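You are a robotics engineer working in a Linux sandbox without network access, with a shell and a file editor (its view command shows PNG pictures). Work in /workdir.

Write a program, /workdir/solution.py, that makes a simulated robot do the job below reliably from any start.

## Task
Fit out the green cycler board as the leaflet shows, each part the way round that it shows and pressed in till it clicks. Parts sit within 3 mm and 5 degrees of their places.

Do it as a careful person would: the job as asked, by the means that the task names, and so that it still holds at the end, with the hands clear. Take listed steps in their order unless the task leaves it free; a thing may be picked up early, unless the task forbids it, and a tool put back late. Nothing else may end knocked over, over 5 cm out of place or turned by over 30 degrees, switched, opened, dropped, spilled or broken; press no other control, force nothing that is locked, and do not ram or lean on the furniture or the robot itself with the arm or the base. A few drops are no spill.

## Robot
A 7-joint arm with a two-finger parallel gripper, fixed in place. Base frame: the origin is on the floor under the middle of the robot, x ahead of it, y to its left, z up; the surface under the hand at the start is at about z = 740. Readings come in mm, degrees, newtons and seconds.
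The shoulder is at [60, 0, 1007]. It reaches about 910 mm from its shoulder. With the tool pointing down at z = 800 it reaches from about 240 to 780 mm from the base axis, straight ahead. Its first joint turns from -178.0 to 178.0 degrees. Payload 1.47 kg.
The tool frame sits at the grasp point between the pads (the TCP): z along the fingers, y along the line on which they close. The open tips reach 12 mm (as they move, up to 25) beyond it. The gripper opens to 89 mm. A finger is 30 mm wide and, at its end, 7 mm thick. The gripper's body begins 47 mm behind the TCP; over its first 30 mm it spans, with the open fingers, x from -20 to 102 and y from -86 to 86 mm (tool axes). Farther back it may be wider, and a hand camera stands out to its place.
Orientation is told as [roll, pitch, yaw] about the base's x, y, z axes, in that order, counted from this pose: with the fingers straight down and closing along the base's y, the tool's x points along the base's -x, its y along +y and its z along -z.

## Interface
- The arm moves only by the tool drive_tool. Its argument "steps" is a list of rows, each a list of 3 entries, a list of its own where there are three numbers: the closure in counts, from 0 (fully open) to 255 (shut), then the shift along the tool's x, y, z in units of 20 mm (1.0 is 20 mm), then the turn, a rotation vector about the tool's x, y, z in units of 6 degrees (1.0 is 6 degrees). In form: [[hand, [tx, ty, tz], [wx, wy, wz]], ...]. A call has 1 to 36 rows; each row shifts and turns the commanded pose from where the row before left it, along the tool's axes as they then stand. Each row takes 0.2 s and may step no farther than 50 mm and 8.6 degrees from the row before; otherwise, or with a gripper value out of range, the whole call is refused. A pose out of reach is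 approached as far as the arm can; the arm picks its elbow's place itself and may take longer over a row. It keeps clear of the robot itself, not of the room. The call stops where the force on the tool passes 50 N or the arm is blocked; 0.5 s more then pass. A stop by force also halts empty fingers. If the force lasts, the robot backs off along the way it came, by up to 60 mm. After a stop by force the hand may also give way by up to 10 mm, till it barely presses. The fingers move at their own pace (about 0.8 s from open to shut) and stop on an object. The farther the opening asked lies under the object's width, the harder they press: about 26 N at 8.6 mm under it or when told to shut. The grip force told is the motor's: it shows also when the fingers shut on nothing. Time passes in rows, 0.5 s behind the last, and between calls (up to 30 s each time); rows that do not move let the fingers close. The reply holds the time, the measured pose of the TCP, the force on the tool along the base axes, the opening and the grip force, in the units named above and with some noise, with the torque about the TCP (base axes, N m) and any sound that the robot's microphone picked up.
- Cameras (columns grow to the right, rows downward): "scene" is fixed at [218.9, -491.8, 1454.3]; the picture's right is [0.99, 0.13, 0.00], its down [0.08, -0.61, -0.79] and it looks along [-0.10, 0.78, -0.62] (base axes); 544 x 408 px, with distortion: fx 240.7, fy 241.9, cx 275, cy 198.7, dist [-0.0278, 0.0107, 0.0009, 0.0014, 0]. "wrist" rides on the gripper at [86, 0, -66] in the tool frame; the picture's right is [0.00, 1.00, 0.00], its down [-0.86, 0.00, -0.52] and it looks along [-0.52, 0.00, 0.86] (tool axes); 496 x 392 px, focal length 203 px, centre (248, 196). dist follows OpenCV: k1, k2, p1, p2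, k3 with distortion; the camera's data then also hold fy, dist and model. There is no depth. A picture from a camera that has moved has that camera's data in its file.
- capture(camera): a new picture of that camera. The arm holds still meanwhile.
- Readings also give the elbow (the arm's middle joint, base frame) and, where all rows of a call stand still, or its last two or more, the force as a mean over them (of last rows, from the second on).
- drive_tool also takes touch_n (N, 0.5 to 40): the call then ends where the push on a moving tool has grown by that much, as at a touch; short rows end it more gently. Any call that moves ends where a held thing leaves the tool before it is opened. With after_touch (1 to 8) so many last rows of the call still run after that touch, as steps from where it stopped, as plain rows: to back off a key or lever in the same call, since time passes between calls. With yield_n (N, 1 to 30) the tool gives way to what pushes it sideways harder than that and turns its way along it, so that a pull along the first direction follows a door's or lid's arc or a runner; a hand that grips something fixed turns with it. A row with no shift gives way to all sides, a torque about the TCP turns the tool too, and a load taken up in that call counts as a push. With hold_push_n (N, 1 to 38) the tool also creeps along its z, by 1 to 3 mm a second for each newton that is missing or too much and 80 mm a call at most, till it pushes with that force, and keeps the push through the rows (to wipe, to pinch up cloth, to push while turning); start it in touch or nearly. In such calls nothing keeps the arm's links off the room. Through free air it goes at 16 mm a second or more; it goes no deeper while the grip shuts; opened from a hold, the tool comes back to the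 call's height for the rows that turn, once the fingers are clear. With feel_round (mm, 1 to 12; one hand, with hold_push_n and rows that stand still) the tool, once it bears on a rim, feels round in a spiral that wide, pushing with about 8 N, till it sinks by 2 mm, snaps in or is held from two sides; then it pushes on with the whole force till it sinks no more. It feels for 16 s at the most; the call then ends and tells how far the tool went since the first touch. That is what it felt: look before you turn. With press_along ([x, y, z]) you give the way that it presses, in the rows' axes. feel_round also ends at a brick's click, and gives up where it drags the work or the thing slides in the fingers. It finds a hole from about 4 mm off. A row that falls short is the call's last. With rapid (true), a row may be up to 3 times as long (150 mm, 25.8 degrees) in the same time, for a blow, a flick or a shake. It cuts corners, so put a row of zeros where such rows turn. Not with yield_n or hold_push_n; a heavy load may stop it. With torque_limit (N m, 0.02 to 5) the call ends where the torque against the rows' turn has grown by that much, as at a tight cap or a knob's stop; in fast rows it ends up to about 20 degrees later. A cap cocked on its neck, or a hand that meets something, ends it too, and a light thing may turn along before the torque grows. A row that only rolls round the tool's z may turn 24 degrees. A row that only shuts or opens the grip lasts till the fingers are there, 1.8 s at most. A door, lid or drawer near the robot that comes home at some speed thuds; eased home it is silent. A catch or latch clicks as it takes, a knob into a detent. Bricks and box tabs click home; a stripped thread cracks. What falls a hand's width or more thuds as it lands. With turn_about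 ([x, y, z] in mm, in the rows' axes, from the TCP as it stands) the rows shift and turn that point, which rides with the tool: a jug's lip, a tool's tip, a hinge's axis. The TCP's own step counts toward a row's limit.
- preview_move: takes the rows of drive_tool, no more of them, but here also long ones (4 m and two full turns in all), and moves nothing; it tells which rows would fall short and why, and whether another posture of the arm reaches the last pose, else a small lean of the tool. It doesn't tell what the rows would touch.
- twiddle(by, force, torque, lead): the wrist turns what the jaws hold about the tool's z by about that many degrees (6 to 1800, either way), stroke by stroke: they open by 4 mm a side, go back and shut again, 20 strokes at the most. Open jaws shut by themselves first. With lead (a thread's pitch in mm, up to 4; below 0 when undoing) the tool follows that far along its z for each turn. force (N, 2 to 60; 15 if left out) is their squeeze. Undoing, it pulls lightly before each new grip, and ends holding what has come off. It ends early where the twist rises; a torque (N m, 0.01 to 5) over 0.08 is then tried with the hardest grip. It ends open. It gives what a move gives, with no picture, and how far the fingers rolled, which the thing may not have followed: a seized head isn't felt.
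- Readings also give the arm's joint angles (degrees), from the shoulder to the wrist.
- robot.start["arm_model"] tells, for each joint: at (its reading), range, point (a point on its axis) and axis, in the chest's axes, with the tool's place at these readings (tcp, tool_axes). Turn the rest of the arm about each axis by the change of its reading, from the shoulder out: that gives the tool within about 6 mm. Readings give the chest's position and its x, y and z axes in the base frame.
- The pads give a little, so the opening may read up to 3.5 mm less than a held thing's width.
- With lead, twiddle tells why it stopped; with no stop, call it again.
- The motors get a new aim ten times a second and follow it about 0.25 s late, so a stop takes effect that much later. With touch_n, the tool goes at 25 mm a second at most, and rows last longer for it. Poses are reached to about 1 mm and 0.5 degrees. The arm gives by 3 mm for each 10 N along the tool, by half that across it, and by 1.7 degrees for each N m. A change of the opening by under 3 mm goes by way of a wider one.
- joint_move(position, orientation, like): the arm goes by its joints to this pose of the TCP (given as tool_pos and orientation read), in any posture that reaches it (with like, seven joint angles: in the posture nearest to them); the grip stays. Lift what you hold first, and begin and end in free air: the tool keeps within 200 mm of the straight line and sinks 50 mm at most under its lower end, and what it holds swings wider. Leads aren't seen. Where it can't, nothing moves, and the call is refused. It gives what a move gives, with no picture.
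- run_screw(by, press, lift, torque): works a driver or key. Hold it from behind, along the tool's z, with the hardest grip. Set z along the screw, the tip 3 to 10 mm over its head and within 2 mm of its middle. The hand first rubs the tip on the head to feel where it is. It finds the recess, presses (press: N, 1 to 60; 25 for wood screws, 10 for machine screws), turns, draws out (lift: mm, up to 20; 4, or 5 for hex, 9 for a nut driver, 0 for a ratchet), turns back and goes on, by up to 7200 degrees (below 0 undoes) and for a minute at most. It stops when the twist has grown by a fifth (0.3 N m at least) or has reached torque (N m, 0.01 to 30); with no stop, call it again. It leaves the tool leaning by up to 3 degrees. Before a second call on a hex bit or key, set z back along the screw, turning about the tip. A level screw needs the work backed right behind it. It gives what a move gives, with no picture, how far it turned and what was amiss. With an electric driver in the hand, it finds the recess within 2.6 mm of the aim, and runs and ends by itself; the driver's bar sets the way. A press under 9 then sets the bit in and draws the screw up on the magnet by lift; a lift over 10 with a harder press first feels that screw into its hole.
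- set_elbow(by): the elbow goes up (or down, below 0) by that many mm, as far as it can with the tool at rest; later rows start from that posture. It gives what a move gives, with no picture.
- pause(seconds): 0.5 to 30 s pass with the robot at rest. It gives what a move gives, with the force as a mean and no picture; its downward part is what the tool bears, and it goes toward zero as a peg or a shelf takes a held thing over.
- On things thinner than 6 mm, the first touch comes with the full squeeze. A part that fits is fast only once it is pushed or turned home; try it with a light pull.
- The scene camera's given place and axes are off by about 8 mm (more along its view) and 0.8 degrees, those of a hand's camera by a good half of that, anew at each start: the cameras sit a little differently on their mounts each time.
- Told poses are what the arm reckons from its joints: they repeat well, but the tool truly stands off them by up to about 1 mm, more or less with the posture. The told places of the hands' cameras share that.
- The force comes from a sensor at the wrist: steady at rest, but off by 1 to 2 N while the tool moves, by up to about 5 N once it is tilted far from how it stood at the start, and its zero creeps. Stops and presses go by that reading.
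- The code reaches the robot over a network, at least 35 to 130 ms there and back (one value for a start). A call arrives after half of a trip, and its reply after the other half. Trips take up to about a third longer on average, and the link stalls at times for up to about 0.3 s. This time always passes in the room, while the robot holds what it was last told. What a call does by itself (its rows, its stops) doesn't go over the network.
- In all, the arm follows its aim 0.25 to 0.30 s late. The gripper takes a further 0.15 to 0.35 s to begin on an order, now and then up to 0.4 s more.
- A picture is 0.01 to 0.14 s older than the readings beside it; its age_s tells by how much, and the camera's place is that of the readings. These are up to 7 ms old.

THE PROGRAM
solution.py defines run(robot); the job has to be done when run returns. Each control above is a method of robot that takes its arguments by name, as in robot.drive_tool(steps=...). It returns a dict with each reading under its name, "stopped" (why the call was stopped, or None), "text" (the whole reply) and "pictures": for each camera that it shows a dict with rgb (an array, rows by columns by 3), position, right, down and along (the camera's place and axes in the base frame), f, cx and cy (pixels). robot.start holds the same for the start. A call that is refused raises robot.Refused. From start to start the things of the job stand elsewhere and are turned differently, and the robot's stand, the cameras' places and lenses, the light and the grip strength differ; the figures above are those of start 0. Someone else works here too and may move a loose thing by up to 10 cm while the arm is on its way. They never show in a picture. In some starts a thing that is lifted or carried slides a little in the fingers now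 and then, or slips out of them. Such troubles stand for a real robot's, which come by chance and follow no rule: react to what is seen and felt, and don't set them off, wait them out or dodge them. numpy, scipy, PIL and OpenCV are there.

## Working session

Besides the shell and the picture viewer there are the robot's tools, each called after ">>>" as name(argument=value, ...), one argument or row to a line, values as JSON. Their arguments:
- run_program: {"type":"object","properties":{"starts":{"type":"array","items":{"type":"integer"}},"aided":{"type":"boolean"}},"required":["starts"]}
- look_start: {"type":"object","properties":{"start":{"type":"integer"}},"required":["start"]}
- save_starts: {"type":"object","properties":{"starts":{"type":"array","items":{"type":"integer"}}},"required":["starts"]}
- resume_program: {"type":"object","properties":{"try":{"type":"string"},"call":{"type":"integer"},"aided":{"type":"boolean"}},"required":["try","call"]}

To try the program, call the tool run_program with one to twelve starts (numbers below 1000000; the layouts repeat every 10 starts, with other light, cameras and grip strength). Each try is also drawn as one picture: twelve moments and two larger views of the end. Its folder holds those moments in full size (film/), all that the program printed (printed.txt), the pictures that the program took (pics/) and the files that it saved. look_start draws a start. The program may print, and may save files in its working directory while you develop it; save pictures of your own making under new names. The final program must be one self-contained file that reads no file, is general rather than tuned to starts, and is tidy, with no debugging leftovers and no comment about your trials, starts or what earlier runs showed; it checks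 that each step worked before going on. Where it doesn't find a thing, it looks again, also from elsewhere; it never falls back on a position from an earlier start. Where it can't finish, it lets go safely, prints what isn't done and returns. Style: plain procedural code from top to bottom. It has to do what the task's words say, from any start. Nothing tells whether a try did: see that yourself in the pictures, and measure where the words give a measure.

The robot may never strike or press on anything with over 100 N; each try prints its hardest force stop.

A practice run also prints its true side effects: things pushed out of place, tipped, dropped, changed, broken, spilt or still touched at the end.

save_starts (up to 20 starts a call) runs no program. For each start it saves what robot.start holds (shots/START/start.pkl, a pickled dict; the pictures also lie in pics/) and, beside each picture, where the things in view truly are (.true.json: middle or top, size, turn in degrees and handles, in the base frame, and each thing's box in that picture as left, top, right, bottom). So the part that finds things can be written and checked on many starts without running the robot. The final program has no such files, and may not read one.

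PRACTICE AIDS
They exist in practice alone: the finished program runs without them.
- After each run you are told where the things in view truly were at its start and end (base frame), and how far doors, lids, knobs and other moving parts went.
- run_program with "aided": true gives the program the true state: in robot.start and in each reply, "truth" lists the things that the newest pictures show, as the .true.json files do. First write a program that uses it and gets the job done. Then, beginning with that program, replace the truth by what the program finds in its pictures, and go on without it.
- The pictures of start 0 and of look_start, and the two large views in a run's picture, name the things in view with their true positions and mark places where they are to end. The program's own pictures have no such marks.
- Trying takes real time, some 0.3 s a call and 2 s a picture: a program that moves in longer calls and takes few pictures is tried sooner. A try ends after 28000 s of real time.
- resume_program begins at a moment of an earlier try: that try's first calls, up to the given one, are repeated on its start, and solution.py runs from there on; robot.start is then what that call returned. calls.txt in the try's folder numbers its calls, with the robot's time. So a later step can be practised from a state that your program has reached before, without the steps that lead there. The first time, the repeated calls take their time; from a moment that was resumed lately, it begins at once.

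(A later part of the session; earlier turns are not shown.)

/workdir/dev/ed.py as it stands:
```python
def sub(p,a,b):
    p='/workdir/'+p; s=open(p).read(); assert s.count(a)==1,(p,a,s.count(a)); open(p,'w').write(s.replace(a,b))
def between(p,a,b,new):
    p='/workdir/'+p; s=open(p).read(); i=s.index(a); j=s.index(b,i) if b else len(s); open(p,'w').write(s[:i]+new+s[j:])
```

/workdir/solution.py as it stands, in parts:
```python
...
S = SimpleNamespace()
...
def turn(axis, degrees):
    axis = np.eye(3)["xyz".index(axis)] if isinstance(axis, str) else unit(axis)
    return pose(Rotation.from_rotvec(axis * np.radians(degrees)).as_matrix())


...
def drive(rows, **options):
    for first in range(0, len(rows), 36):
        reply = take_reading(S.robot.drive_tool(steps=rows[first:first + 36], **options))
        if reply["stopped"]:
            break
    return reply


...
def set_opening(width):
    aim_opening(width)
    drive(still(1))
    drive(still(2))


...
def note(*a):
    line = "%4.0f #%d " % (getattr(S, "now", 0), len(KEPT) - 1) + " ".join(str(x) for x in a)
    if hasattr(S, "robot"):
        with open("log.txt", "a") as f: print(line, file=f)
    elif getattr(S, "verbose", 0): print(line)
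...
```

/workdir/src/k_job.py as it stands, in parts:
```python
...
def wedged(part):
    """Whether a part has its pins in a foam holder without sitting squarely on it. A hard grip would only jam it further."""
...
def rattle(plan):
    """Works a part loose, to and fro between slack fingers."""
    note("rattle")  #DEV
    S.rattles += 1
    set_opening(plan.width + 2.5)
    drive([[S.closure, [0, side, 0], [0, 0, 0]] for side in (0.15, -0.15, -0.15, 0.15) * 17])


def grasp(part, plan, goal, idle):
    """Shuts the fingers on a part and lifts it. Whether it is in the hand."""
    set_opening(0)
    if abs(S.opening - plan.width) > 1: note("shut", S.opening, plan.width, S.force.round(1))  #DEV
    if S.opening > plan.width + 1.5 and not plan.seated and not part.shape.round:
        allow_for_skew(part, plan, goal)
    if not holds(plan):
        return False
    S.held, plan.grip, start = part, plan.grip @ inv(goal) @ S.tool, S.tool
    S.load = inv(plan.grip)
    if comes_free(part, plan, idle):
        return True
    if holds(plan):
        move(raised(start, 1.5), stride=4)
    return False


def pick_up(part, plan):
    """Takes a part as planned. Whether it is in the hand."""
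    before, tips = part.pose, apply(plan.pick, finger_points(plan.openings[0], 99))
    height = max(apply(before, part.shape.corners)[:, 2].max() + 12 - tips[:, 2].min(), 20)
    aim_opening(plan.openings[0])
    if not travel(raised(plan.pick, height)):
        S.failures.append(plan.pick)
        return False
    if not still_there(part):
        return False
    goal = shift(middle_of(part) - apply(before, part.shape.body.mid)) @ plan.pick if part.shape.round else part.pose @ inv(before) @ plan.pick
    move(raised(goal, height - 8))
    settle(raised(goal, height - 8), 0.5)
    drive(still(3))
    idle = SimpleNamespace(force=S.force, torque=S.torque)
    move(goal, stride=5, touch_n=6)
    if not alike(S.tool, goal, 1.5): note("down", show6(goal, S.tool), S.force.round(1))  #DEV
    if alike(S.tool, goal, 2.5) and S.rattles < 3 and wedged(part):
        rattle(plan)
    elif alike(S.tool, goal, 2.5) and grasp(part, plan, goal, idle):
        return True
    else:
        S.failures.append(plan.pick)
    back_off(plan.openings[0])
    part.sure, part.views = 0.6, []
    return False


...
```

```bash
cd /workdir; cat src/e_arm.py; cat dev/exp_conv.py; cat dev/dbg_tail.py; cat dev/final.sh dev/build.sh dev/dbg.sh; cat dev/ex.sh
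```

```text
# ---------------------------------------------------------------- the arm

FINGERS_DOWN = np.diag([-1.0, 1.0, -1.0])
CAMERA_IN_TOOL = (86.4, 0, -66.2)
COUNTS, OPENINGS = (255, 220, 190, 160, 130, 100, 50, 0), (0, 11.9, 22.7, 32.8, 43.9, 54, 72, 88.9)


def read_arm(start):
    arm, chest = start["arm_model"], pose(np.array(start["chest axes"]).T, start["chest position"])
    axes = unit(np.array(arm["axis"]) @ chest[:3, :3].T)
    tool = chest @ pose(Rotation.from_matrix(np.array(arm["tool_axes"]).T).as_matrix(), arm["tcp"])
    return SimpleNamespace(at=np.radians(arm["at"]), range=np.radians(arm["range"]), points=apply(chest, arm["point"]), axes=axes,
                           cross=np.cross(np.eye(3), axes[:, None]), tool=tool)


def forward(joints):
    """For each row of joint angles: the tool's pose, and a point and the direction of each joint's axis."""
    arm = S.arm
    T, points, axes = np.tile(np.eye(4), (len(joints), 1, 1)), [], []
    for k, change in enumerate((joints - arm.at).T[:, :, None, None]):
        points.append(T[:, :3, :3] @ arm.points[k] + T[:, :3, 3])
        axes.append(T[:, :3, :3] @ arm.axes[k])
        T[:, :3, :3] = T[:, :3, :3] @ (np.eye(3) + np.sin(change) * arm.cross[k] + (1 - np.cos(change)) * (arm.cross[k] @ arm.cross[k]))
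        T[:, :3, 3] = points[-1] - T[:, :3, :3] @ arm.points[k]
    return T @ arm.tool, np.stack(points, 1), np.stack(axes, 1)


def bearing_of(tools):
    return np.arctan2(tools[:, 1, 3] - S.arm.points[0, 1], tools[:, 0, 3] - S.arm.points[0, 0])


def solve_joints(tools, joints, rounds=40):
    """Joint angles near the given ones that reach the tool poses with the elbow up, and whether they do."""
    bearing = bearing_of(tools)
    low, high = (S.arm.range + (0.12, -0.12)).T
    for n in range(rounds):
        reached, points, axes = forward(joints)
        turned = Rotation.from_matrix(tools[:, :3, :3] @ reached[:, :3, :3].transpose(0, 2, 1)).as_rotvec()
        error = np.hstack([(tools - reached)[:, :3, 3] / 300, turned])
        J = np.concatenate([np.cross(axes, reached[:, None, :3, 3] - points) / 300, axes], 2)
        wish = np.zeros_like(joints)
        if n < rounds - 8:
            wish[:, 0], wish[:, 2] = 0.2 * (bearing - joints[:, 0]), -0.2 * joints[:, 2]
        for _ in range(2):
            rest = error[..., None] - J.transpose(0, 2, 1) @ wish[..., None]
            step = wish + (J @ np.linalg.solve(J.transpose(0, 2, 1) @ J + 1e-3 * np.eye(6), rest))[..., 0]
            J[((joints <= low) & (step < 0)) | ((joints >= high) & (step > 0))] = 0
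        step *= 0.5 / np.maximum(np.abs(step).max(1, keepdims=True), 0.5)
        joints = np.clip(joints + step, low, high)
    return joints, np.linalg.norm(error, axis=1) < 2e-3


def strain(joints, tools):
    """How far postures are from plain ones, with the elbow over the line to the tool and the joints clear of their stops."""
    near_stops = (0.45 - np.abs(joints[..., None] - S.arm.range)).clip(0).sum((1, 2)) + (-0.5 - joints[:, 5]).clip(0) + 4 * (joints[:, 3] - 2.8).clip(0)
    return (joints[:, 0] - bearing_of(tools)) ** 2 + 0.3 * joints[:, 2] ** 2 + 0.1 * joints[:, 4] ** 2 + 2 * near_stops


def postures(tools):
    """A plain posture for each tool pose, and whether there is one."""
    seeds = np.array([[[bearing, 0, 0, 1.6, 0, 1.4, roll] for roll in (-1.8, 1.8)] for bearing in bearing_of(tools)])
    joints, good = solve_joints(np.repeat(tools, 2, 0), seeds.reshape(-1, 7))
    best = np.where(good, strain(joints, np.repeat(tools, 2, 0)), np.inf).reshape(-1, 2).argmin(1) + 2 * np.arange(len(tools))
    return joints[best], good[best]


def take_reading(reply):
    S.tool = pose(Rotation.from_euler("xyz", reply["orientation"], degrees=True).as_matrix() @ FINGERS_DOWN, reply["tool_pos"] + S.bias)
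    S.joints, S.opening, S.force, S.torque = np.radians(reply["joint angles"]), reply["opening"], np.array(reply["ft_force"]), np.array(reply["ft_torque"])
    heard, stopped = str(reply.get("heard")), str(reply["stopped"])
    S.latched += heard.count("snap") + heard.count("click") - heard.count("pop")
    S.jolts += "passed its limit" in stopped or "blocked" in stopped
    if reply["stopped"] or reply.get("heard"): note("   >", str(reply["stopped"]).split(";")[0].replace("the force on the tool", "F")[:70], reply.get("heard"), S.force.round(1), S.opening)  #DEV
    return reply


def rows_through(goals, stride):
    rows, here = [], S.tool
    for goal in goals:
        whole = offset(here, goal)
        n = int(max(1, np.ceil(np.linalg.norm(whole[:3]) / stride), np.ceil(np.degrees(np.linalg.norm(whole[3:])) / 8)))
        between = nudged(here, np.arange(n + 1)[:, None] / n * whole)
        rows += [[S.closure, (step[:3] / 20).tolist(), (np.degrees(step[3:]) / 6).tolist()] for step in offset(between[:-1], between[1:])] + still(1)
        here = goal
    return rows


def still(count):
    return [[S.closure, [0, 0, 0], [0, 0, 0]]] * count


def drive(rows, **options):
    for first in range(0, len(rows), 36):
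        reply = take_reading(S.robot.drive_tool(steps=rows[first:first + 36], **options))
        if reply["stopped"]:
            break
    return reply


def move(*goals, stride=30, **options):
    """Takes the tool through these poses on straight lines."""
    return drive(rows_through(goals, stride), **options)


def settle(goal, within=0.3):
    """Takes out what is left between the tool and a pose that it has all but reached."""
    for _ in range(4):
        left = offset(S.tool, goal)
        if np.linalg.norm(left[:3]) < within and np.degrees(np.linalg.norm(left[3:])) < within:
            break
        move(goal)


def aim_opening(width):
    S.closure = int(round(np.interp(width, OPENINGS, COUNTS)))


def set_opening(width):
    aim_opening(width)
    drive(still(1))
    drive(still(2))


def swing(goal, joints):
    angles = Rotation.from_matrix(goal[:3, :3] @ FINGERS_DOWN).as_euler("xyz", degrees=True)
    return take_reading(S.robot.joint_move(position=(goal[:3, 3] - S.bias).tolist(), orientation=angles.tolist(), like=np.degrees(joints).tolist()))


def photograph():
    drive(still(1))
    return view_of(S.robot.capture(camera="wrist")["pictures"]["wrist"])


def view_of(picture):
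    """A picture of the hand camera, made ready for measuring. The tool's readings are brought into line with the camera's place."""
    S.pictures += 1
    drift = (picture["position"] - apply(S.tool, CAMERA_IN_TOOL)).clip(-2, 2) / min(S.pictures, 10)
    S.bias, S.tool = S.bias + drift, shift(drift) @ S.tool
    view = SimpleNamespace(rgb=picture["rgb"], f=picture["f"], centre=np.array([picture["cx"], picture["cy"]]) - 0.5, lens=None,
                           told=camera_pose(picture), tool=S.tool, opening=S.opening)
    view.cam = view.told @ S.mount
    view.depth = hand_depths(view)
    keep(view)  #DEV
    return view

_photo = photograph
def photograph():
    v = _photo(); t = KEPT[-1].get("truth") or []
    s = [(e["name"][:6], e["centre"], e.get("yaw"), e.get("tilt")) for e in t if "conv" in e["name"]]
    if len(KEPT) > 21 and s != getattr(S, "last", None) and s and s[0][1][0] > 720: note("   truth", s)
    S.last = s
    return v
_print = print
def print(*a, file=None):
    if file: _print(*a, file=file)
def fit_out():
    one = np.linalg.norm(S.board[:2, 3] - (492, 270)) < 6
    for shape, at in STEPS[12:14] if one else STEPS[:4]:
        note("==== step", shape.name); ok = fit_part(shape, S.board @ shift(at)); note("result", ok)
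        if not ok: return


# ---- dev only
import pickle, time
np.set_printoptions(precision=1, suppress=True, linewidth=200)
KEPT, FITS, T0, LOG = [], [], time.process_time(), []
def note(*a):
    line = "%4.0f #%d " % (getattr(S, "now", 0), len(KEPT) - 1) + " ".join(str(x) for x in a)
    if hasattr(S, "robot"):
        with open("log.txt", "a") as f: print(line, file=f)
    elif getattr(S, "verbose", 0): print(line)
def show6(A, B): return offset(A, B) * [1, 1, 1, 57.3, 57.3, 57.3]
def spot(T, ref=None):
    if ref is not None: return show6(ref, T)
    M = inv(S.board) @ T
    return "%s t%.0f y%.0f" % (M[:3, 3].round(), np.degrees(np.arccos(np.clip(M[2, 2], -1, 1))), np.degrees(np.arctan2(M[1, 0], M[0, 0])))
def keep(view):
    view.n = len(KEPT)
    KEPT.append(dict(rgb=view.rgb, f=view.f, centre=view.centre, told=view.told, tool=view.tool, opening=view.opening,
                     loose=[(p.shape.name, p.pose) for p in S.loose], fitted=[(p.shape.name, p.pose) for p in S.fitted]))
def keep_fit(view, fit): FITS.append((view.n, fit.shape.name, fit.pose))
def keep_due(view, due):
    if view.n < len(KEPT): KEPT[view.n]["due"] = due
def finish():
    pickle.dump(dict(views=KEPT, fits=FITS, board=S.board, mount=S.mount, holders=[T for _, T in S.fixtures[5:]], clutter=S.clutter, rests=getattr(S, "rests", [])), open("out.pkl", "wb"))
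    note("end; cpu %.0f" % (time.process_time() - T0), "fitted", len(S.fitted))
def photograph():
    drive(still(1)); r = S.robot.capture(camera="wrist"); v = view_of(r["pictures"]["wrist"]); KEPT[-1]["truth"] = r.get("truth"); return v
_take, _run = take_reading, run
class Abort(BaseException): pass
HITS = []
def take_reading(reply):
    S.now = reply.get("t", 0)
    _take(reply)
    if "passed its limit" in str(reply["stopped"]) or "blocked" in str(reply["stopped"]): HITS.append(1)
    S.calls = getattr(S, "calls", 0) + 1
    if S.calls > 2400 or len(HITS) >= MAX_HITS or S.now > MAX_TIME or len(KEPT) > MAX_PICS:
        try: view_of(S.robot.capture(camera="wrist")["pictures"]["wrist"])
        except Exception: pass
        raise Abort("hits %d t %.0f pics %d" % (len(HITS), S.now, len(KEPT)))
    return reply
MAX_HITS, MAX_TIME, MAX_PICS = 5, 3400, 280
def run(robot):
    try: _run(robot)
    except Abort as e:
        note("ABORT", e); print("ABORT", e); finish()
    except Exception:
        import traceback; note(traceback.format_exc()); finish(); raise
#!/bin/bash
cd /workdir; cat src/*.py | grep -v '#DEV$' > solution.py; python -c "import solution"; wc -l solution.py
#!/bin/bash
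cd /workdir; cat src/*.py dev/dbg_tail.py > dev/sol.py
#!/bin/bash
cd /workdir; dev/build.sh; cp dev/sol.py solution.py; python -c "import ast;ast.parse(open('solution.py').read())"; python -m pyflakes solution.py 2>/dev/null
#!/bin/bash
for d in /workdir/runs/$1*; do echo "## $d"; sed -E "s/\.0\b//g; s/\[ */[/g; s/  */ /g; s/'(conve|red k|white|modul)', //g; s/[(),']//g" $d/exp.txt | paste -sd'\n' | sed ':a;N;$!ba;s/\n truth/ |/g' | cut -c1-${2:-170}; done
```

```bash
cd /workdir; ls dev; cat dev/exp_rattle*.py | tail -120; cat dev/lg.sh dev/odd.sh
```

```text
base.py
build.sh
cal.pkl
dbg.sh
dbg_tail.py
dims.py
dims2.py
dry.py
ed.py
ex.sh
exp_conv.py
exp_head.py
exp_rattle.py
exp_rattle2.py
exp_rattle3.py
exp_rattle4.py
exp_stuck.py
final.sh
ihset.py
inhand.py
inst.pkl
inst2.pkl
kin.py
lg.sh
mkexp.sh
mkworlds.py
mosaic.py
odd.sh
off.py
plans.py
pv.py
rel.py
slides.py
sol.py
truth.pkl
util.py
v.py
why.py
world0.pkl
world1.pkl
world2.pkl
world3.pkl
world4.pkl
world5.pkl
world6.pkl
world7.pkl
world8.pkl
world9.pkl
def wide(P,x,z,a,w): 
    return max([P@shift(x,0,z)@pose(FINGERS_DOWN)@turn("y",s*a)@shift(0,0,-fingertip(w)) for s in (1,-1)],key=lambda T:T[:2,2]@T[:2,3])
def long(P,z,w):
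    return max([P@shift(0,0,z)@turn("z",s)@pose(FINGERS_DOWN)@turn("y",a)@shift(0,0,-fingertip(w)) for a in (10,-10) for s in (90,-90)],key=lambda T:T[:2,2]@T[:2,3]-0.1*T[:2,0]@T[:2,3])
def through(Ts,**o):
    k=S.tool; S.tool=C[0]; rows=[r for r in rows_through(Ts,20) if np.abs(r[1]).max()+np.abs(r[2]).max()>0]; S.tool=k; r=drive(rows,**o); C[0]=Ts[-1]
    if r["stopped"]: print(r["stopped"][:50]); C[0]=S.tool
def run2(robot):
    global T0
    setup_exp(robot); n=which(); print("EXP",n)
    P=shift(781,95,757)@turn("z",-131); out=[]
    T0=wide(P,0,3,10,36); approach(T0,46)
    def look(tag):
        nonlocal P
        P,s,e=now(robot); out.append(tag+s); return e
    def rattle(k):
        T=wide(P,0,3,10,36); go(shift(0,0,30)@T,10); go(T); set_opening(38.5)
        for _ in range(k): drive([[S.closure, [0, side, 0], [0, 0, 0]] for side in (0.15, -0.15, -0.15, 0.15) * 6]); e=look("")
        return T,e
    def up(T): set_opening(48); C[0]=S.tool; go(shift(0,0,35)@T,10)
    def lift():
        T=wide(P,0,3,10,36); go(shift(0,0,30)@T,10); go(T); set_opening(0); move(shift(0,0,16)@T,stride=4); drive(still(6)); free=S.opening>33 and S.force[2]>-1.6
        if S.opening>33: move(shift(0,0,1)@T,stride=4)
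        up(T); look("FREE " if free else "lift "); return free
    lift(); lift()
    for k in range(2):
        sign=(-1 if n%2==0 else 1)*(1 if k==0 else -1)
        if n in (0,1):
            T=wide(P,0,3,10,36); go(shift(0,0,30)@T,10); go(T); set_opening(0); go(shift(0,0,-3)@shift(12*sign*P[:3,1])@T,0.3); up(S.tool); look("drag%+d "%sign)
        if n in (2,3):
            T=wide(P,-25,4,16,46); go(shift(0,0,30)@T,10); go(T); go(shift(20*sign*P[:3,1])@T,0.15); up(S.tool); e=look("push%+d "%sign)
            if e["tilt"]>6: break
        if n==4:
            T=wide(P,0,3,10,36); go(shift(0,0,30)@T,10); go(T); set_opening(38.5)
            for _ in range(3): drive([[S.closure, [0, y, z], [0, 0, 0]] for y,z in ((0.3,-0.25),(-0.3,0.25),(-0.3,-0.25),(0.3,0.25)) * 9]); look("big ")
            up(T)
        T,e=rattle(3); up(T)
        if e["tilt"]>6 or lift(): break
    print(" | ".join(out))
def run(robot):
    try: run2(robot)
    except SystemExit: pass
def now(robot):
    r=robot.capture(camera="wrist"); e=[e for e in r.get("truth") or [] if "conv" in e["name"]][0]
    d=(np.array(e["centre"])-(781,95,760))@B
    return shift(e["centre"][0],e["centre"][1],757)@turn("z",e["yaw"]), "%d/%d z%d y%d t%d"%(*d.round(),e["yaw"]+131,e["tilt"]), e
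def wide(P,x,z,a,w): 
    return max([P@shift(x,0,z)@pose(FINGERS_DOWN)@turn("y",s*a)@shift(0,0,-fingertip(w)) for s in (1,-1)],key=lambda T:T[:2,2]@T[:2,3])
def long(P,z,w):
    return max([P@shift(0,0,z)@turn("z",s)@pose(FINGERS_DOWN)@turn("y",a)@shift(0,0,-fingertip(w)) for a in (10,-10) for s in (90,-90)],key=lambda T:T[:2,2]@T[:2,3]-0.1*T[:2,0]@T[:2,3])
def through(Ts,**o):
    k=S.tool; S.tool=C[0]; rows=[r for r in rows_through(Ts,20) if np.abs(r[1]).max()+np.abs(r[2]).max()>0]; S.tool=k; r=drive(rows,**o); C[0]=Ts[-1]
    if r["stopped"]: print(r["stopped"][:50]); C[0]=S.tool
def run2(robot):
    global T0
    setup_exp(robot); n=which(); print("EXP",n)
    P=shift(781,95,757)@turn("z",-131); out=[]
    T0=wide(P,0,3,10,36); approach(T0,46)
    def look(tag):
        nonlocal P
        P,s,e=now(robot); out.append(tag+s); return e
    def rattle(k):
        T=wide(P,0,3,10,36); go(shift(0,0,30)@T,10); go(T); set_opening(38.5)
        for _ in range(k): drive([[S.closure, [0, side, 0], [0, 0, 0]] for side in (0.15, -0.15, -0.15, 0.15) * 6]); e=look("")
        return T,e
    def up(T): set_opening(48); C[0]=S.tool; go(shift(0,0,35)@T,10)
    def lift():
        T=wide(P,0,3,10,36); go(shift(0,0,30)@T,10); go(T); set_opening(0); move(shift(0,0,16)@T,stride=4); drive(still(6)); free=S.opening>33 and S.force[2]>-1.6
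        if S.opening>33: move(shift(0,0,1)@T,stride=4)
        up(T); look("FREE " if free else "lift "); return free
    lift(); lift()
    for k in range(3):
        sign=(-1 if n%2 else 1)*(-1)**k; w=41 if n==2 else 46; gap=(w-36)/2; far=6 if n==2 else 10; st=0.3 if n==4 else 0.15
        T=wide(P,-25,4,16,46) if n==3 else wide(P,0,3,10,36); go(shift(0,0,30)@T,10); go(T); set_opening(w); ey=P[:3,1]*sign
        go(shift((gap-1)*ey)@T); go(shift((gap+far)*ey)@T,st); look("sway%+d "%sign)
        go(shift((far-gap+1)*ey)@T); go(shift(-gap*ey)@T,st); go(T); up(T); e=look("back ")
        if e["tilt"]>6 or lift(): break
    print(" | ".join(out))
def run(robot):
    try: run2(robot)
    except SystemExit: pass
def now(robot):
    r=robot.capture(camera="wrist"); e=[e for e in r.get("truth") or [] if "conv" in e["name"]][0]
    d=(np.array(e["centre"])-(781,95,760))@B
    return shift(e["centre"][0],e["centre"][1],757)@turn("z",e["yaw"]), "%d/%d z%d y%d t%d"%(*d.round(),e["yaw"]+131,e["tilt"]), e
def wide(P,x,z,a,w): 
    return max([P@shift(x,0,z)@pose(FINGERS_DOWN)@turn("y",s*a)@shift(0,0,-fingertip(w)) for s in (1,-1)],key=lambda T:T[:2,2]@T[:2,3])
def long(P,z,w):
    return max([P@shift(0,0,z)@turn("z",s)@pose(FINGERS_DOWN)@turn("y",a)@shift(0,0,-fingertip(w)) for a in (10,-10) for s in (90,-90)],key=lambda T:T[:2,2]@T[:2,3]-0.1*T[:2,0]@T[:2,3])
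def through(Ts,**o):
    k=S.tool; S.tool=C[0]; rows=[r for r in rows_through(Ts,20) if np.abs(r[1]).max()+np.abs(r[2]).max()>0]; S.tool=k; r=drive(rows,**o); C[0]=Ts[-1]
    if r["stopped"]: print(r["stopped"][:50]); C[0]=S.tool
def run2(robot):
    global T0
    setup_exp(robot); n=which(); print("EXP",n)
    P=shift(781,95,757)@turn("z",-131); out=[]
    T0=wide(P,0,3,10,36); approach(T0,46)
    def look(tag):
        nonlocal P
        P,s,e=now(robot); out.append(tag+s); return e
    def rattle(k):
        T=wide(P,0,3,10,36); go(shift(0,0,30)@T,10); go(T); set_opening(38.5)
        for _ in range(k): drive([[S.closure, [0, side, 0], [0, 0, 0]] for side in (0.15, -0.15, -0.15, 0.15) * 6]); e=look("")
        return T,e
    def up(T): set_opening(48); C[0]=S.tool; go(shift(0,0,35)@T,10)
    def lift():
        T=wide(P,0,3,10,36); go(shift(0,0,30)@T,10); go(T); set_opening(0); move(shift(0,0,16)@T,stride=4); drive(still(6)); free=S.opening>33 and S.force[2]>-1.6
        if S.opening>33: move(shift(0,0,1)@T,stride=4)
        up(T); look("FREE " if free else "lift "); return free
    lift(); lift()
    y,z,w=[(3,4,38.5),(4,6,38.5),(6,5,38.5),(6,6,41),(8,7,42)][n]; y/=20; z/=20; print(y,z,w)
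    for k in range(2):
        T=wide(P,0,3,10,36); go(shift(0,0,30)@T,10); go(T); set_opening(w)
        for _ in range(5):
            r=drive([[S.closure, [0, a, b], [0, 0, 0]] for a,b in ((y,-z),(-y,z),(-y,-z),(y,z)) * 9]); e=look("")
            if r["stopped"]: C[0]=S.tool; go(T)
            if e["tilt"]>8: break
        up(T)
        if e["tilt"]>8 or lift(): break
    print(" | ".join(out))
#!/bin/bash
# compact log: lg.sh RUN START [from-regex]
cat /workdir/runs/$1_start$2/log.txt | grep -v "changed by as much\|sank and bears.* snap\| down \[\| board \[" | sed 's/\[ */[/g; s/  */ /g; s/\. / /g; s/\.\]/]/g; s/-0 /0 /g' | cut -c1-190
#!/bin/bash
# the unusual lines of a run's logs
for d in /workdir/runs/$1_start${2:-*}; do s=${d##*start}; echo "## $s"; /workdir/dev/lg.sh $1 $s | grep -v " track \| refit \|in hand.*[0-9] *$\| touch \| felt \|standing\|====\| plan \|pushed\|shut\|None snap\|set down\| way \|refused\|lifted\|sank and\| stock 17" | cut -c1-130 | awk '/hang/{h++; if(h%5)next} {print}' | head -${3:-30}; done
```

```bash
cd /workdir; python - <<'E'
import sys; sys.path.insert(0,'dev')
from ed import *
sub('src/k_job.py','''    """Works a part loose, to and fro between slack fingers."""
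    note("rattle")  #DEV
    S.rattles += 1
    set_opening(plan.width + 2.5)
    drive([[S.closure, [0, side, 0], [0, 0, 0]] for side in (0.15, -0.15, -0.15, 0.15) * 17])
''','''    """Works a part loose between slack fingers, which nudge it upward from either side in turn."""
    note("rattle")  #DEV
    S.rattles, jolts = S.rattles + 1, S.jolts
    set_opening(plan.width + 2.5)
    drive([[S.closure, [0, side, down], [0, 0, 0]] for side, down in ((0.2, -0.3), (-0.2, 0.3), (-0.2, -0.3), (0.2, 0.3)) * 27])
    S.jolts = jolts
''')
sub('src/k_job.py','''    """Shuts the fingers on a part and lifts it. Whether it is in the hand."""
    set_opening(0)
''','''    """Shuts the fingers on a part and lifts it. Whether it is in the hand."""
    S.rattles = 0
    set_opening(0)
''')
sub('src/k_job.py','S.rattles < 3 and wedged(part)','S.rattles < 2 and wedged(part)')
E
dev/build.sh; cat dev/sol.py dev/exp_conv.py > solution.py; python -c "import ast;ast.parse(open('solution.py').read())"
```

```text
(no output)
```

>>> run_program(
  starts=[1,11,21,31,41],
  aided=true,
)

```text
start 1: the program ran to its end; ended at 447 s after 253 calls; force stops 0; side effects: none; picture: runs/047_start1/film.png
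truly, at the start (base frame, mm): blue relay middle [334.0, 633.0, 758.0], turned 33.0 degrees; red fuse middle [397.0, 209.0, 744.0], turned -90.0 degrees; terminal block middle [775.0, 19.0, 753.0], turned -172.0 degrees; grey relay middle [145.0, 472.0, 758.0], turned -175.0 degrees; yellow fuse middle [377.0, 254.0, 748.0], turned -26.0 degrees; terminal block middle [369.0, 157.0, 753.0], turned -145.0 degrees; grey relay middle [325.0, 197.0, 758.0], turned 172.0 degrees; blue fuse middle [377.0, 395.0, 748.0], turned -168.0 degrees; terminal block middle [431.0, 139.0, 753.0], turned -72.0 degrees; blue relay middle [279.0, 271.0, 758.0], turned 164.0 degrees; green fuse middle [384.0, 544.0, 744.0], turned -112.0 degrees; terminal block middle [493.0, 94.0, 753.0], turned -147.0 degrees; converter module middle [781.0, 95.0, 760.0], turned -131.0 degrees; display module middle [508.0, 16.0, 750.0], turned -59.0 degrees; red knob middle [698.0, -6.0, 765.0], turned -10.0 degrees; white knob middle [665.0, -25.0, 765.0], turned -27.0 degrees
truly, at the end (base frame, mm): blue relay middle [334.0, 633.0, 758.0], turned 33.0 degrees; red fuse middle [397.0, 209.0, 744.0], turned -90.0 degrees; grey relay middle [145.0, 472.0, 758.0], turned -175.0 degrees; yellow fuse middle [377.0, 254.0, 748.0], turned -26.0 degrees; terminal block middle [369.0, 157.0, 753.0], turned -145.0 degrees; grey relay middle [325.0, 197.0, 758.0], turned 172.0 degrees; blue fuse middle [377.0, 395.0, 748.0], turned -168.0 degrees; terminal block middle [431.0, 139.0, 753.0], turned -72.0 degrees; blue relay middle [279.0, 271.0, 758.0], turned 164.0 degrees; green fuse middle [384.0, 544.0, 744.0], turned -112.0 degrees; terminal block middle [493.0, 94.0, 753.0], turned -147.0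 degrees; converter module middle [600.0, 230.0, 768.0], turned -45.0 degrees; display module middle [508.0, 16.0, 750.0], turned -59.0 degrees; red knob middle [697.0, -5.0, 765.0], turned -15.0 degrees; white knob middle [662.0, -24.0, 765.0], turned -29.0 degrees; heat sink middle [600.0, 230.0, 783.0], turned -45.0 degrees

start 11: the program ran to its end; ended at 525 s after 305 calls; force stops 0; side effects: none; picture: runs/047_start11/film.png
truly, at the start (base frame, mm): blue relay middle [334.0, 633.0, 758.0], turned 33.0 degrees; red fuse middle [397.0, 209.0, 744.0], turned -90.0 degrees; terminal block middle [775.0, 19.0, 753.0], turned -172.0 degrees; grey relay middle [145.0, 472.0, 758.0], turned -175.0 degrees; yellow fuse middle [377.0, 254.0, 748.0], turned -26.0 degrees; terminal block middle [369.0, 157.0, 753.0], turned -145.0 degrees; grey relay middle [325.0, 197.0, 758.0], turned 172.0 degrees; blue fuse middle [377.0, 395.0, 748.0], turned -168.0 degrees; terminal block middle [431.0, 139.0, 753.0], turned -72.0 degrees; blue relay middle [279.0, 271.0, 758.0], turned 164.0 degrees; green fuse middle [384.0, 544.0, 744.0], turned -112.0 degrees; terminal block middle [493.0, 94.0, 753.0], turned -147.0 degrees; converter module middle [781.0, 95.0, 760.0], turned -131.0 degrees; display module middle [508.0, 16.0, 750.0], turned -59.0 degrees; red knob middle [698.0, -6.0, 765.0], turned -10.0 degrees; white knob middle [665.0, -25.0, 765.0], turned -27.0 degrees
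truly, at the end (base frame, mm): blue relay middle [334.0, 633.0, 758.0], turned 33.0 degrees; red fuse middle [397.0, 209.0, 744.0], turned -90.0 degrees; grey relay middle [145.0, 472.0, 758.0], turned -175.0 degrees; yellow fuse middle [377.0, 254.0, 748.0], turned -26.0 degrees; terminal block middle [369.0, 157.0, 753.0], turned -145.0 degrees; grey relay middle [325.0, 197.0, 758.0], turned 172.0 degrees; blue fuse middle [377.0, 395.0, 748.0], turned -168.0 degrees; terminal block middle [431.0, 139.0, 753.0], turned -72.0 degrees; blue relay middle [279.0, 271.0, 758.0], turned 164.0 degrees; green fuse middle [384.0, 544.0, 744.0], turned -112.0 degrees; terminal block middle [493.0, 94.0, 753.0], turned -147.0 degrees; converter module middle [600.0, 230.0, 768.0], turned -45.0 degrees; display module middle [508.0, 16.0, 750.0], turned -59.0 degrees; red knob middle [678.0, -33.0, 765.0], turned -44.0 degrees; white knob middle [648.0, -38.0, 765.0], turned -32.0 degrees; heat sink middle [600.0, 230.0, 782.0], turned 135.0 degrees

start 21: the program ran to its end; ended at 521 s after 290 calls; force stops 0; side effects: none; picture: runs/047_start21/film.png
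truly, at the start (base frame, mm): blue relay middle [334.0, 633.0, 758.0], turned 33.0 degrees; red fuse middle [397.0, 209.0, 744.0], turned -90.0 degrees; terminal block middle [775.0, 19.0, 753.0], turned -172.0 degrees; grey relay middle [145.0, 472.0, 758.0], turned -175.0 degrees; yellow fuse middle [377.0, 254.0, 748.0], turned -26.0 degrees; terminal block middle [369.0, 157.0, 753.0], turned -145.0 degrees; grey relay middle [325.0, 197.0, 758.0], turned 172.0 degrees; blue fuse middle [377.0, 395.0, 748.0], turned -168.0 degrees; terminal block middle [431.0, 139.0, 753.0], turned -72.0 degrees; blue relay middle [279.0, 271.0, 758.0], turned 164.0 degrees; green fuse middle [384.0, 544.0, 744.0], turned -112.0 degrees; terminal block middle [493.0, 94.0, 753.0], turned -147.0 degrees; converter module middle [781.0, 95.0, 760.0], turned -131.0 degrees; display module middle [508.0, 16.0, 750.0], turned -59.0 degrees; red knob middle [698.0, -6.0, 765.0], turned -10.0 degrees; white knob middle [665.0, -25.0, 765.0], turned -27.0 degrees
truly, at the end (base frame, mm): blue relay middle [334.0, 633.0, 758.0], turned 33.0 degrees; red fuse middle [397.0, 209.0, 744.0], turned -90.0 degrees; terminal block middle [775.0, 19.0, 753.0], turned -171.0 degrees; grey relay middle [145.0, 472.0, 758.0], turned -175.0 degrees; yellow fuse middle [377.0, 254.0, 748.0], turned -26.0 degrees; terminal block middle [369.0, 157.0, 753.0], turned -145.0 degrees; grey relay middle [325.0, 197.0, 758.0], turned 172.0 degrees; blue fuse middle [377.0, 395.0, 748.0], turned -168.0 degrees; terminal block middle [431.0, 139.0, 753.0], turned -72.0 degrees; blue relay middle [279.0, 271.0, 758.0], turned 164.0 degrees; terminal block middle [493.0, 94.0, 753.0], turned -147.0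 degrees; converter module middle [600.0, 230.0, 768.0], turned -45.0 degrees; display module middle [508.0, 16.0, 750.0], turned -59.0 degrees; red knob middle [694.0, -11.0, 765.0], turned -23.0 degrees; white knob middle [656.0, -27.0, 765.0], turned -28.0 degrees; heat sink middle [600.0, 230.0, 782.0], turned 135.0 degrees

start 31: the program ran to its end; ended at 401 s after 227 calls; force stops 0; side effects: none; picture: runs/047_start31/film.png
truly, at the start (base frame, mm): blue relay middle [334.0, 633.0, 758.0], turned 33.0 degrees; red fuse middle [397.0, 209.0, 744.0], turned -90.0 degrees; terminal block middle [775.0, 19.0, 753.0], turned -172.0 degrees; grey relay middle [145.0, 472.0, 758.0], turned -175.0 degrees; yellow fuse middle [377.0, 254.0, 748.0], turned -26.0 degrees; terminal block middle [369.0, 157.0, 753.0], turned -145.0 degrees; grey relay middle [325.0, 197.0, 758.0], turned 172.0 degrees; blue fuse middle [377.0, 395.0, 748.0], turned -168.0 degrees; terminal block middle [431.0, 139.0, 753.0], turned -72.0 degrees; blue relay middle [279.0, 271.0, 758.0], turned 164.0 degrees; green fuse middle [384.0, 544.0, 744.0], turned -112.0 degrees; terminal block middle [493.0, 94.0, 753.0], turned -147.0 degrees; converter module middle [781.0, 95.0, 760.0], turned -131.0 degrees; display module middle [508.0, 16.0, 750.0], turned -59.0 degrees; red knob middle [698.0, -6.0, 765.0], turned -10.0 degrees; white knob middle [665.0, -25.0, 765.0], turned -27.0 degrees
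truly, at the end (base frame, mm): blue relay middle [334.0, 633.0, 758.0], turned 33.0 degrees; red fuse middle [397.0, 209.0, 744.0], turned -90.0 degrees; terminal block middle [778.0, 15.0, 753.0], turned -159.0 degrees; grey relay middle [145.0, 472.0, 758.0], turned -175.0 degrees; yellow fuse middle [377.0, 254.0, 748.0], turned -26.0 degrees; terminal block middle [369.0, 157.0, 753.0], turned -145.0 degrees; grey relay middle [325.0, 197.0, 758.0], turned 172.0 degrees; blue fuse middle [377.0, 395.0, 748.0], turned -168.0 degrees; terminal block middle [431.0, 139.0, 753.0], turned -72.0 degrees; blue relay middle [279.0, 271.0, 758.0], turned 164.0 degrees; terminal block middle [493.0, 94.0, 753.0], turned -147.0 degrees; converter module middle [600.0, 230.0, 768.0], turned -45.0 degrees; display module middle [508.0, 16.0, 750.0], turned -59.0 degrees; red knob middle [684.0, -26.0, 765.0], turned -34.0 degrees; white knob middle [652.0, -37.0, 765.0], turned -33.0 degrees; heat sink middle [600.0, 230.0, 782.0], turned 135.0 degrees

start 41: the program ran to its end; ended at 446 s after 256 calls; force stops 0; side effects: none; picture: runs/047_start41/film.png
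truly, at the start (base frame, mm): blue relay middle [334.0, 633.0, 758.0], turned 33.0 degrees; red fuse middle [397.0, 209.0, 744.0], turned -90.0 degrees; terminal block middle [775.0, 19.0, 753.0], turned -172.0 degrees; grey relay middle [145.0, 472.0, 758.0], turned -175.0 degrees; yellow fuse middle [377.0, 254.0, 748.0], turned -26.0 degrees; terminal block middle [369.0, 157.0, 753.0], turned -145.0 degrees; grey relay middle [325.0, 197.0, 758.0], turned 172.0 degrees; blue fuse middle [377.0, 395.0, 748.0], turned -168.0 degrees; terminal block middle [431.0, 139.0, 753.0], turned -72.0 degrees; blue relay middle [279.0, 271.0, 758.0], turned 164.0 degrees; green fuse middle [384.0, 544.0, 744.0], turned -112.0 degrees; terminal block middle [493.0, 94.0, 753.0], turned -147.0 degrees; converter module middle [781.0, 95.0, 760.0], turned -131.0 degrees; display module middle [508.0, 16.0, 750.0], turned -59.0 degrees; red knob middle [698.0, -6.0, 765.0], turned -10.0 degrees; white knob middle [665.0, -25.0, 765.0], turned -27.0 degrees
truly, at the end (base frame, mm): blue relay middle [334.0, 633.0, 758.0], turned 33.0 degrees; red fuse middle [397.0, 209.0, 744.0], turned -90.0 degrees; grey relay middle [145.0, 472.0, 758.0], turned -175.0 degrees; yellow fuse middle [377.0, 254.0, 748.0], turned -26.0 degrees; terminal block middle [369.0, 157.0, 753.0], turned -145.0 degrees; grey relay middle [325.0, 197.0, 758.0], turned 172.0 degrees; blue fuse middle [377.0, 395.0, 748.0], turned -168.0 degrees; terminal block middle [431.0, 139.0, 753.0], turned -72.0 degrees; blue relay middle [279.0, 271.0, 758.0], turned 164.0 degrees; green fuse middle [384.0, 544.0, 744.0], turned -112.0 degrees; terminal block middle [493.0, 94.0, 753.0], turned -147.0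 degrees; converter module middle [600.0, 230.0, 768.0], turned -45.0 degrees; display module middle [508.0, 16.0, 750.0], turned -59.0 degrees; red knob middle [696.0, -18.0, 765.0], turned -40.0 degrees; white knob middle [659.0, -31.0, 765.0], turned -30.0 degrees; heat sink middle [600.0, 230.0, 783.0], turned 135.0 degrees
```

```bash
cd /workdir; for s in 11 31 1; do echo "## $s"; dev/lg.sh 047 $s | grep -v " track \| refit " | cut -c1-150 | head -48; done; cat dev/rel.py
```

```text
## 11
 126 #20 stock 17 26 [-4.3 2.3 -1.3 -0.4 -0.2 0 ]
 126 #20 ==== step converter
 126 #20 plan converter 1.1 seat [329 77 17] t2 y-86 tilt 2.0 0.0 [46 46] carry 0.6 press 1.1
 169 #21 rattle
 205 #22 truth [('conver', [778.0, 94.0, 760.0], -130.0, 0)]
 233 #25 plan converter 1.7 seat [327 75 17] t0 y-85 tilt 10.0 10.0 [46 46] carry 0.8 press 1.6
 243 #26 rattle
 306 #30 plan converter 1.7 seat [327 75 17] t0 y-85 tilt 10.0 10.0 [46 46] carry 0.8 press 1.6
 330 #32 in hand [-0.1 -0.1 -0.1] c0.88 e0.85 [-2.6 0 4 ] c0.84 e0.51 [-10 0 6.1] c1.00 e0.43 1.0 1 
 337 #32 touch [0.2 0.1 4.8 0 0 -0.1] [0.8 0.1 -0.4] 0
 340 #32 felt [0.1 0 -0.8 -0.1 -0.1 -0.1] [0.1 0.3 0.5] 1
 346 #33 standing [-0.1 -0.1 -0.1 0 ] c0.99 e0.92
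 346 #33 result True
 346 #33 ==== step heat sink
 361 #35 plan heat sink 10.7 rest [274 172 7] t4 y149 tilt 47.0 50.0 [64 44] carry 1.0 press 10.5
 410 #39 plan heat sink 11.2 rest [273 173 7] t0 y-30 tilt 20.0 20.0 [75 66] carry 1.8 press 20.9
 428 #40 shut 0.0 56.0 [0.3 -0.1 -1.2]
 445 #42 lost heat sink [254 177 24] t125 y159
 471 #47 plan heat sink 2.9 seat [248 173 7] t22 y158 tilt 22.0 10.0 [44 44] carry 0.7 press 1.8
 504 #49 in hand [0.1 0.3 -0.1] c0.23 e0.65 [-1.3 0.2 4 ] c1.62 e0.54 [1.1 0 6.5] c1.67 e0.44 1.7 0 slid
 509 #49 touch [-0.4 -0.2 1.8 -0.2 -0.1 0 ] [-0.2 -0.1 0.3] 0
 518 #49 felt [-2.7 -0.1 -4 0.2 -2 -0.2] [0.1 0.6 -0.1] 1
 523 #50 standing [0 -0.1 0.2 0.1] c1.85 e0.82
 523 #50 result True
 525 #50 end; cpu 87 fitted 2
## 31
 127 #20 stock 17 29 [-0.6 -3.1 -5.7 0.1 0.2 0.2]
 127 #20 ==== step converter
 127 #20 plan converter 1.7 seat [328 79 17] t1 y-86 tilt 11.0 10.0 [46 46] carry 0.8 press 1.6
 174 #21 rattle
 210 #22 truth [('conver', [778.0, 93.0, 760.0], -131.0, 0)]
 218 #23 plan converter 1.7 seat [328 76 17] t0 y-86 tilt 10.0 10.0 [46 46] carry 0.8 press 1.6
 229 #24 rattle
 265 #25 truth [('conver', [777.0, 94.0, 760.0], -131.0, 0)]
 274 #26 plan converter 1.7 seat [327 76 17] t0 y-86 tilt 10.0 10.0 [46 46] carry 0.8 press 1.6
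 303 #28 in hand [0 0.2 -0.1] c0.84 e0.81 [-2.8 -0.2 4 ] c0.84 e0.50 [-12.8 0.1 8 ] c0.99 e0.41 1.0 1 
 311 #28 touch [0.1 0.1 4.8 0.1 -0.1 0 ] [0.6 0.4 0.1] 0
 314 #28 felt [-0.3 -0.1 -0.5 0.3 -0.3 0 ] [0 -0.2 0.4] 1
 319 #29 standing [0 0 0.1 -0.1] c0.97 e0.90
 319 #29 result True
 319 #29 ==== step heat sink
 319 #29 plan heat sink 10.2 rest [273 174 7] t3 y149 tilt 37.0 40.0 [64 44] carry 1.1 press 12.0
 352 #31 in hand [0.1 0 0 ] c0.02 e0.51 [5.2 0.1 4 ] c1.30 e0.64 [5.8 0.1 9.9] c0.97 e0.53 6.6 0 slid
 360 #32 plan heat sink 0.9 seat [228 -32 24] t0 y-180 tilt 0.0 0.0 [44 44] carry 0.5 press 0.9
 367 #33 lost red knob [341 -51 17] t1 y18
 385 #34 in hand [0.1 0.2 0 ] c1.53 e0.77 [-1.4 -0.2 4 ] c0.88 e0.36 [-6.8 0 4.9] c1.05 e0.52 1.8 0 
 392 #34 touch [0.1 -0.2 4 0.1 0.1 0.1] [-0.1 0.4 -0.5] 0
 395 #34 felt [0.5 0.1 -1.1 -0.9 0.4 0 ] [-0.5 -0.1 0.2] 1
 400 #35 standing [0.1 0 -0.2 0 ] c1.99 e0.74
 400 #35 result True
 401 #35 end; cpu 61 fitted 2
## 1
 124 #20 stock 17 29 [-0.6 3.9 -0.4 0 -0.1 0.3]
 124 #20 ==== step converter
 124 #20 plan converter 1.7 seat [328 79 17] t1 y-85 tilt 11.0 10.0 [46 46] carry 0.8 press 1.6
 170 #21 rattle
 206 #22 truth [('conver', [782.0, 97.0, 760.0], -131.0, 0)]
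 235 #25 plan converter 1.7 seat [327 82 17] t0 y-86 tilt 10.0 10.0 [46 46] carry 0.8 press 1.6
 238 #25 no way [329 71 89] t180 y112 [327 82 68] t170 y94
 238 #25 plan converter 1.7 seat [327 82 17] t0 y-86 tilt 10.0 10.0 [46 46] carry 0.8 press 1.6
 253 #26 rattle
 289 #27 truth [('conver', [783.0, 96.0, 760.0], -131.0, 0)]
 316 #30 plan converter 1.7 seat [328 82 17] t0 y-86 tilt 10.0 10.0 [46 46] carry 0.8 press 1.6
 345 #32 in hand [-0.2 0.1 -0.1] c0.98 e0.82 [-3.3 0.2 3.8] c0.99 e0.56 [-7.5 0.2 9.7] c0.96 e0.45 0.2 0 
 353 #32 touch [0.1 0 7.2 -0.4 0 0.2] [0 -0.8 0.5] 0
 356 #32 felt [-0.3 -0.4 -0.7 0.4 0 0.4] [0.6 -0.8 0.3] 1
 361 #33 standing [-0.1 -0.2 0.2 0 ] c0.90 e0.95
 361 #33 result True
 361 #33 ==== step heat sink
 361 #33 plan heat sink 10.7 rest [272 175 6] t3 y-31 tilt 48.0 50.0 [64 44] carry 1.0 press 10.5
 402 #34 way 45 245 [-1 0 1 0 0 0 0]
 406 #35 in hand [-0.4 0 -0.3] c-0.14 e0.39 [4.2 -0.2 4.1] c1.12 e0.51 [-4.1 -0.4 9.3] c1.04 e0.42 5.8 0 slid
 414 #36 plan heat sink 0.9 seat [229 -32 24] t1 y120 tilt 1.0 0.0 [44 44] carry 0.5 press 0.9
 436 #38 in hand [-0.2 0.2 0 ] c1.69 e0.70 [-0.8 0.2 3.9] c1.81 e0.41 [-3.8 0.1 9.6] c2.04 e0.53 2.1 1 
 441 #38 > None snap [-0.5 -1.4 1.5] 34.0
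 441 #38 touch [0.4 0.1 -0.2 -0.6 0.1 0.3] [-0.5 -1.4 1.5] 1
 446 #39 standing [0 -0.1 0.3 0.2] c1.92 e0.80
 446 #39 result True
 447 #39 end; cpu 66 fitted 2
import sys; sys.path.insert(0,'/workdir/dev')
from pv import *
for run in sys.argv[1:]:
    o=load(run); S.mount=o['mount']; S.fitted=[]; S.loose=[]; S.clutter=o['clutter']; furnish(o['board'],o['holders']); S.loose=[]; S.fitted=[]; S.held=None; S.tint=np.zeros(3)
    H=max(o['holders'],key=lambda T:T[0,3]); out=[]; groups={}
    for n,c in enumerate(o['views']):
        e=[e for e in c.get('truth') or [] if 'conv' in e['name']]
        k=[tuple(q['centre']) for q in c.get('truth') or [] if 'red knob' in q['name']]
        if n>20 and e and e[0]['centre'][0]>740 and np.linalg.norm(c['told'][:3,3]-e[0]['centre'])<200 and e[0]['tilt']<3 and e[0]['centre'][2]<765: groups.setdefault((tuple(e[0]['centre']),e[0]['yaw']),[]).append(n)
    Hs=[]
    for (cen,yaw),ns in groups.items():
        views=[vw(o,n) for n in ns]; P=shift(cen[0],cen[1],cen[2]-3)@turn('z',yaw)
        R=inv(H)@shift(781,95,757)@turn('z',-131); H0=P@shift(0,0,757-P[2,3])@inv(R)
        furnish(o['board'],[H0]); views=[stage(v) for v in views]
        Pf=refine(views_round(views,CONVERTER,P[:3,3],55,[]),CONVERTER,P[None],[3,3,2,2,2],(P,np.diag([0,0,1e4,1e8,1e8,0])))[0]
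        near=[cut(v,None,None,[(CONVERTER,Pf)]) for v in views]
        Hf=refine(near,HOLDER,H0[None],[4,4,3,2,2],(H0,np.diag([0,0,1e4,1e8,1e8,0])))[0]
        T=inv(Hf)@Pf; out.append("%d(%d): %.1f %.1f %.1f"%(ns[0],len(ns),*T[:2,3],np.degrees(np.arctan2(T[1,0],T[0,0]))))
    print(run," | ".join(out))
```

```bash
cd /workdir; dev/dbg.sh
```

```text
(no output)
```

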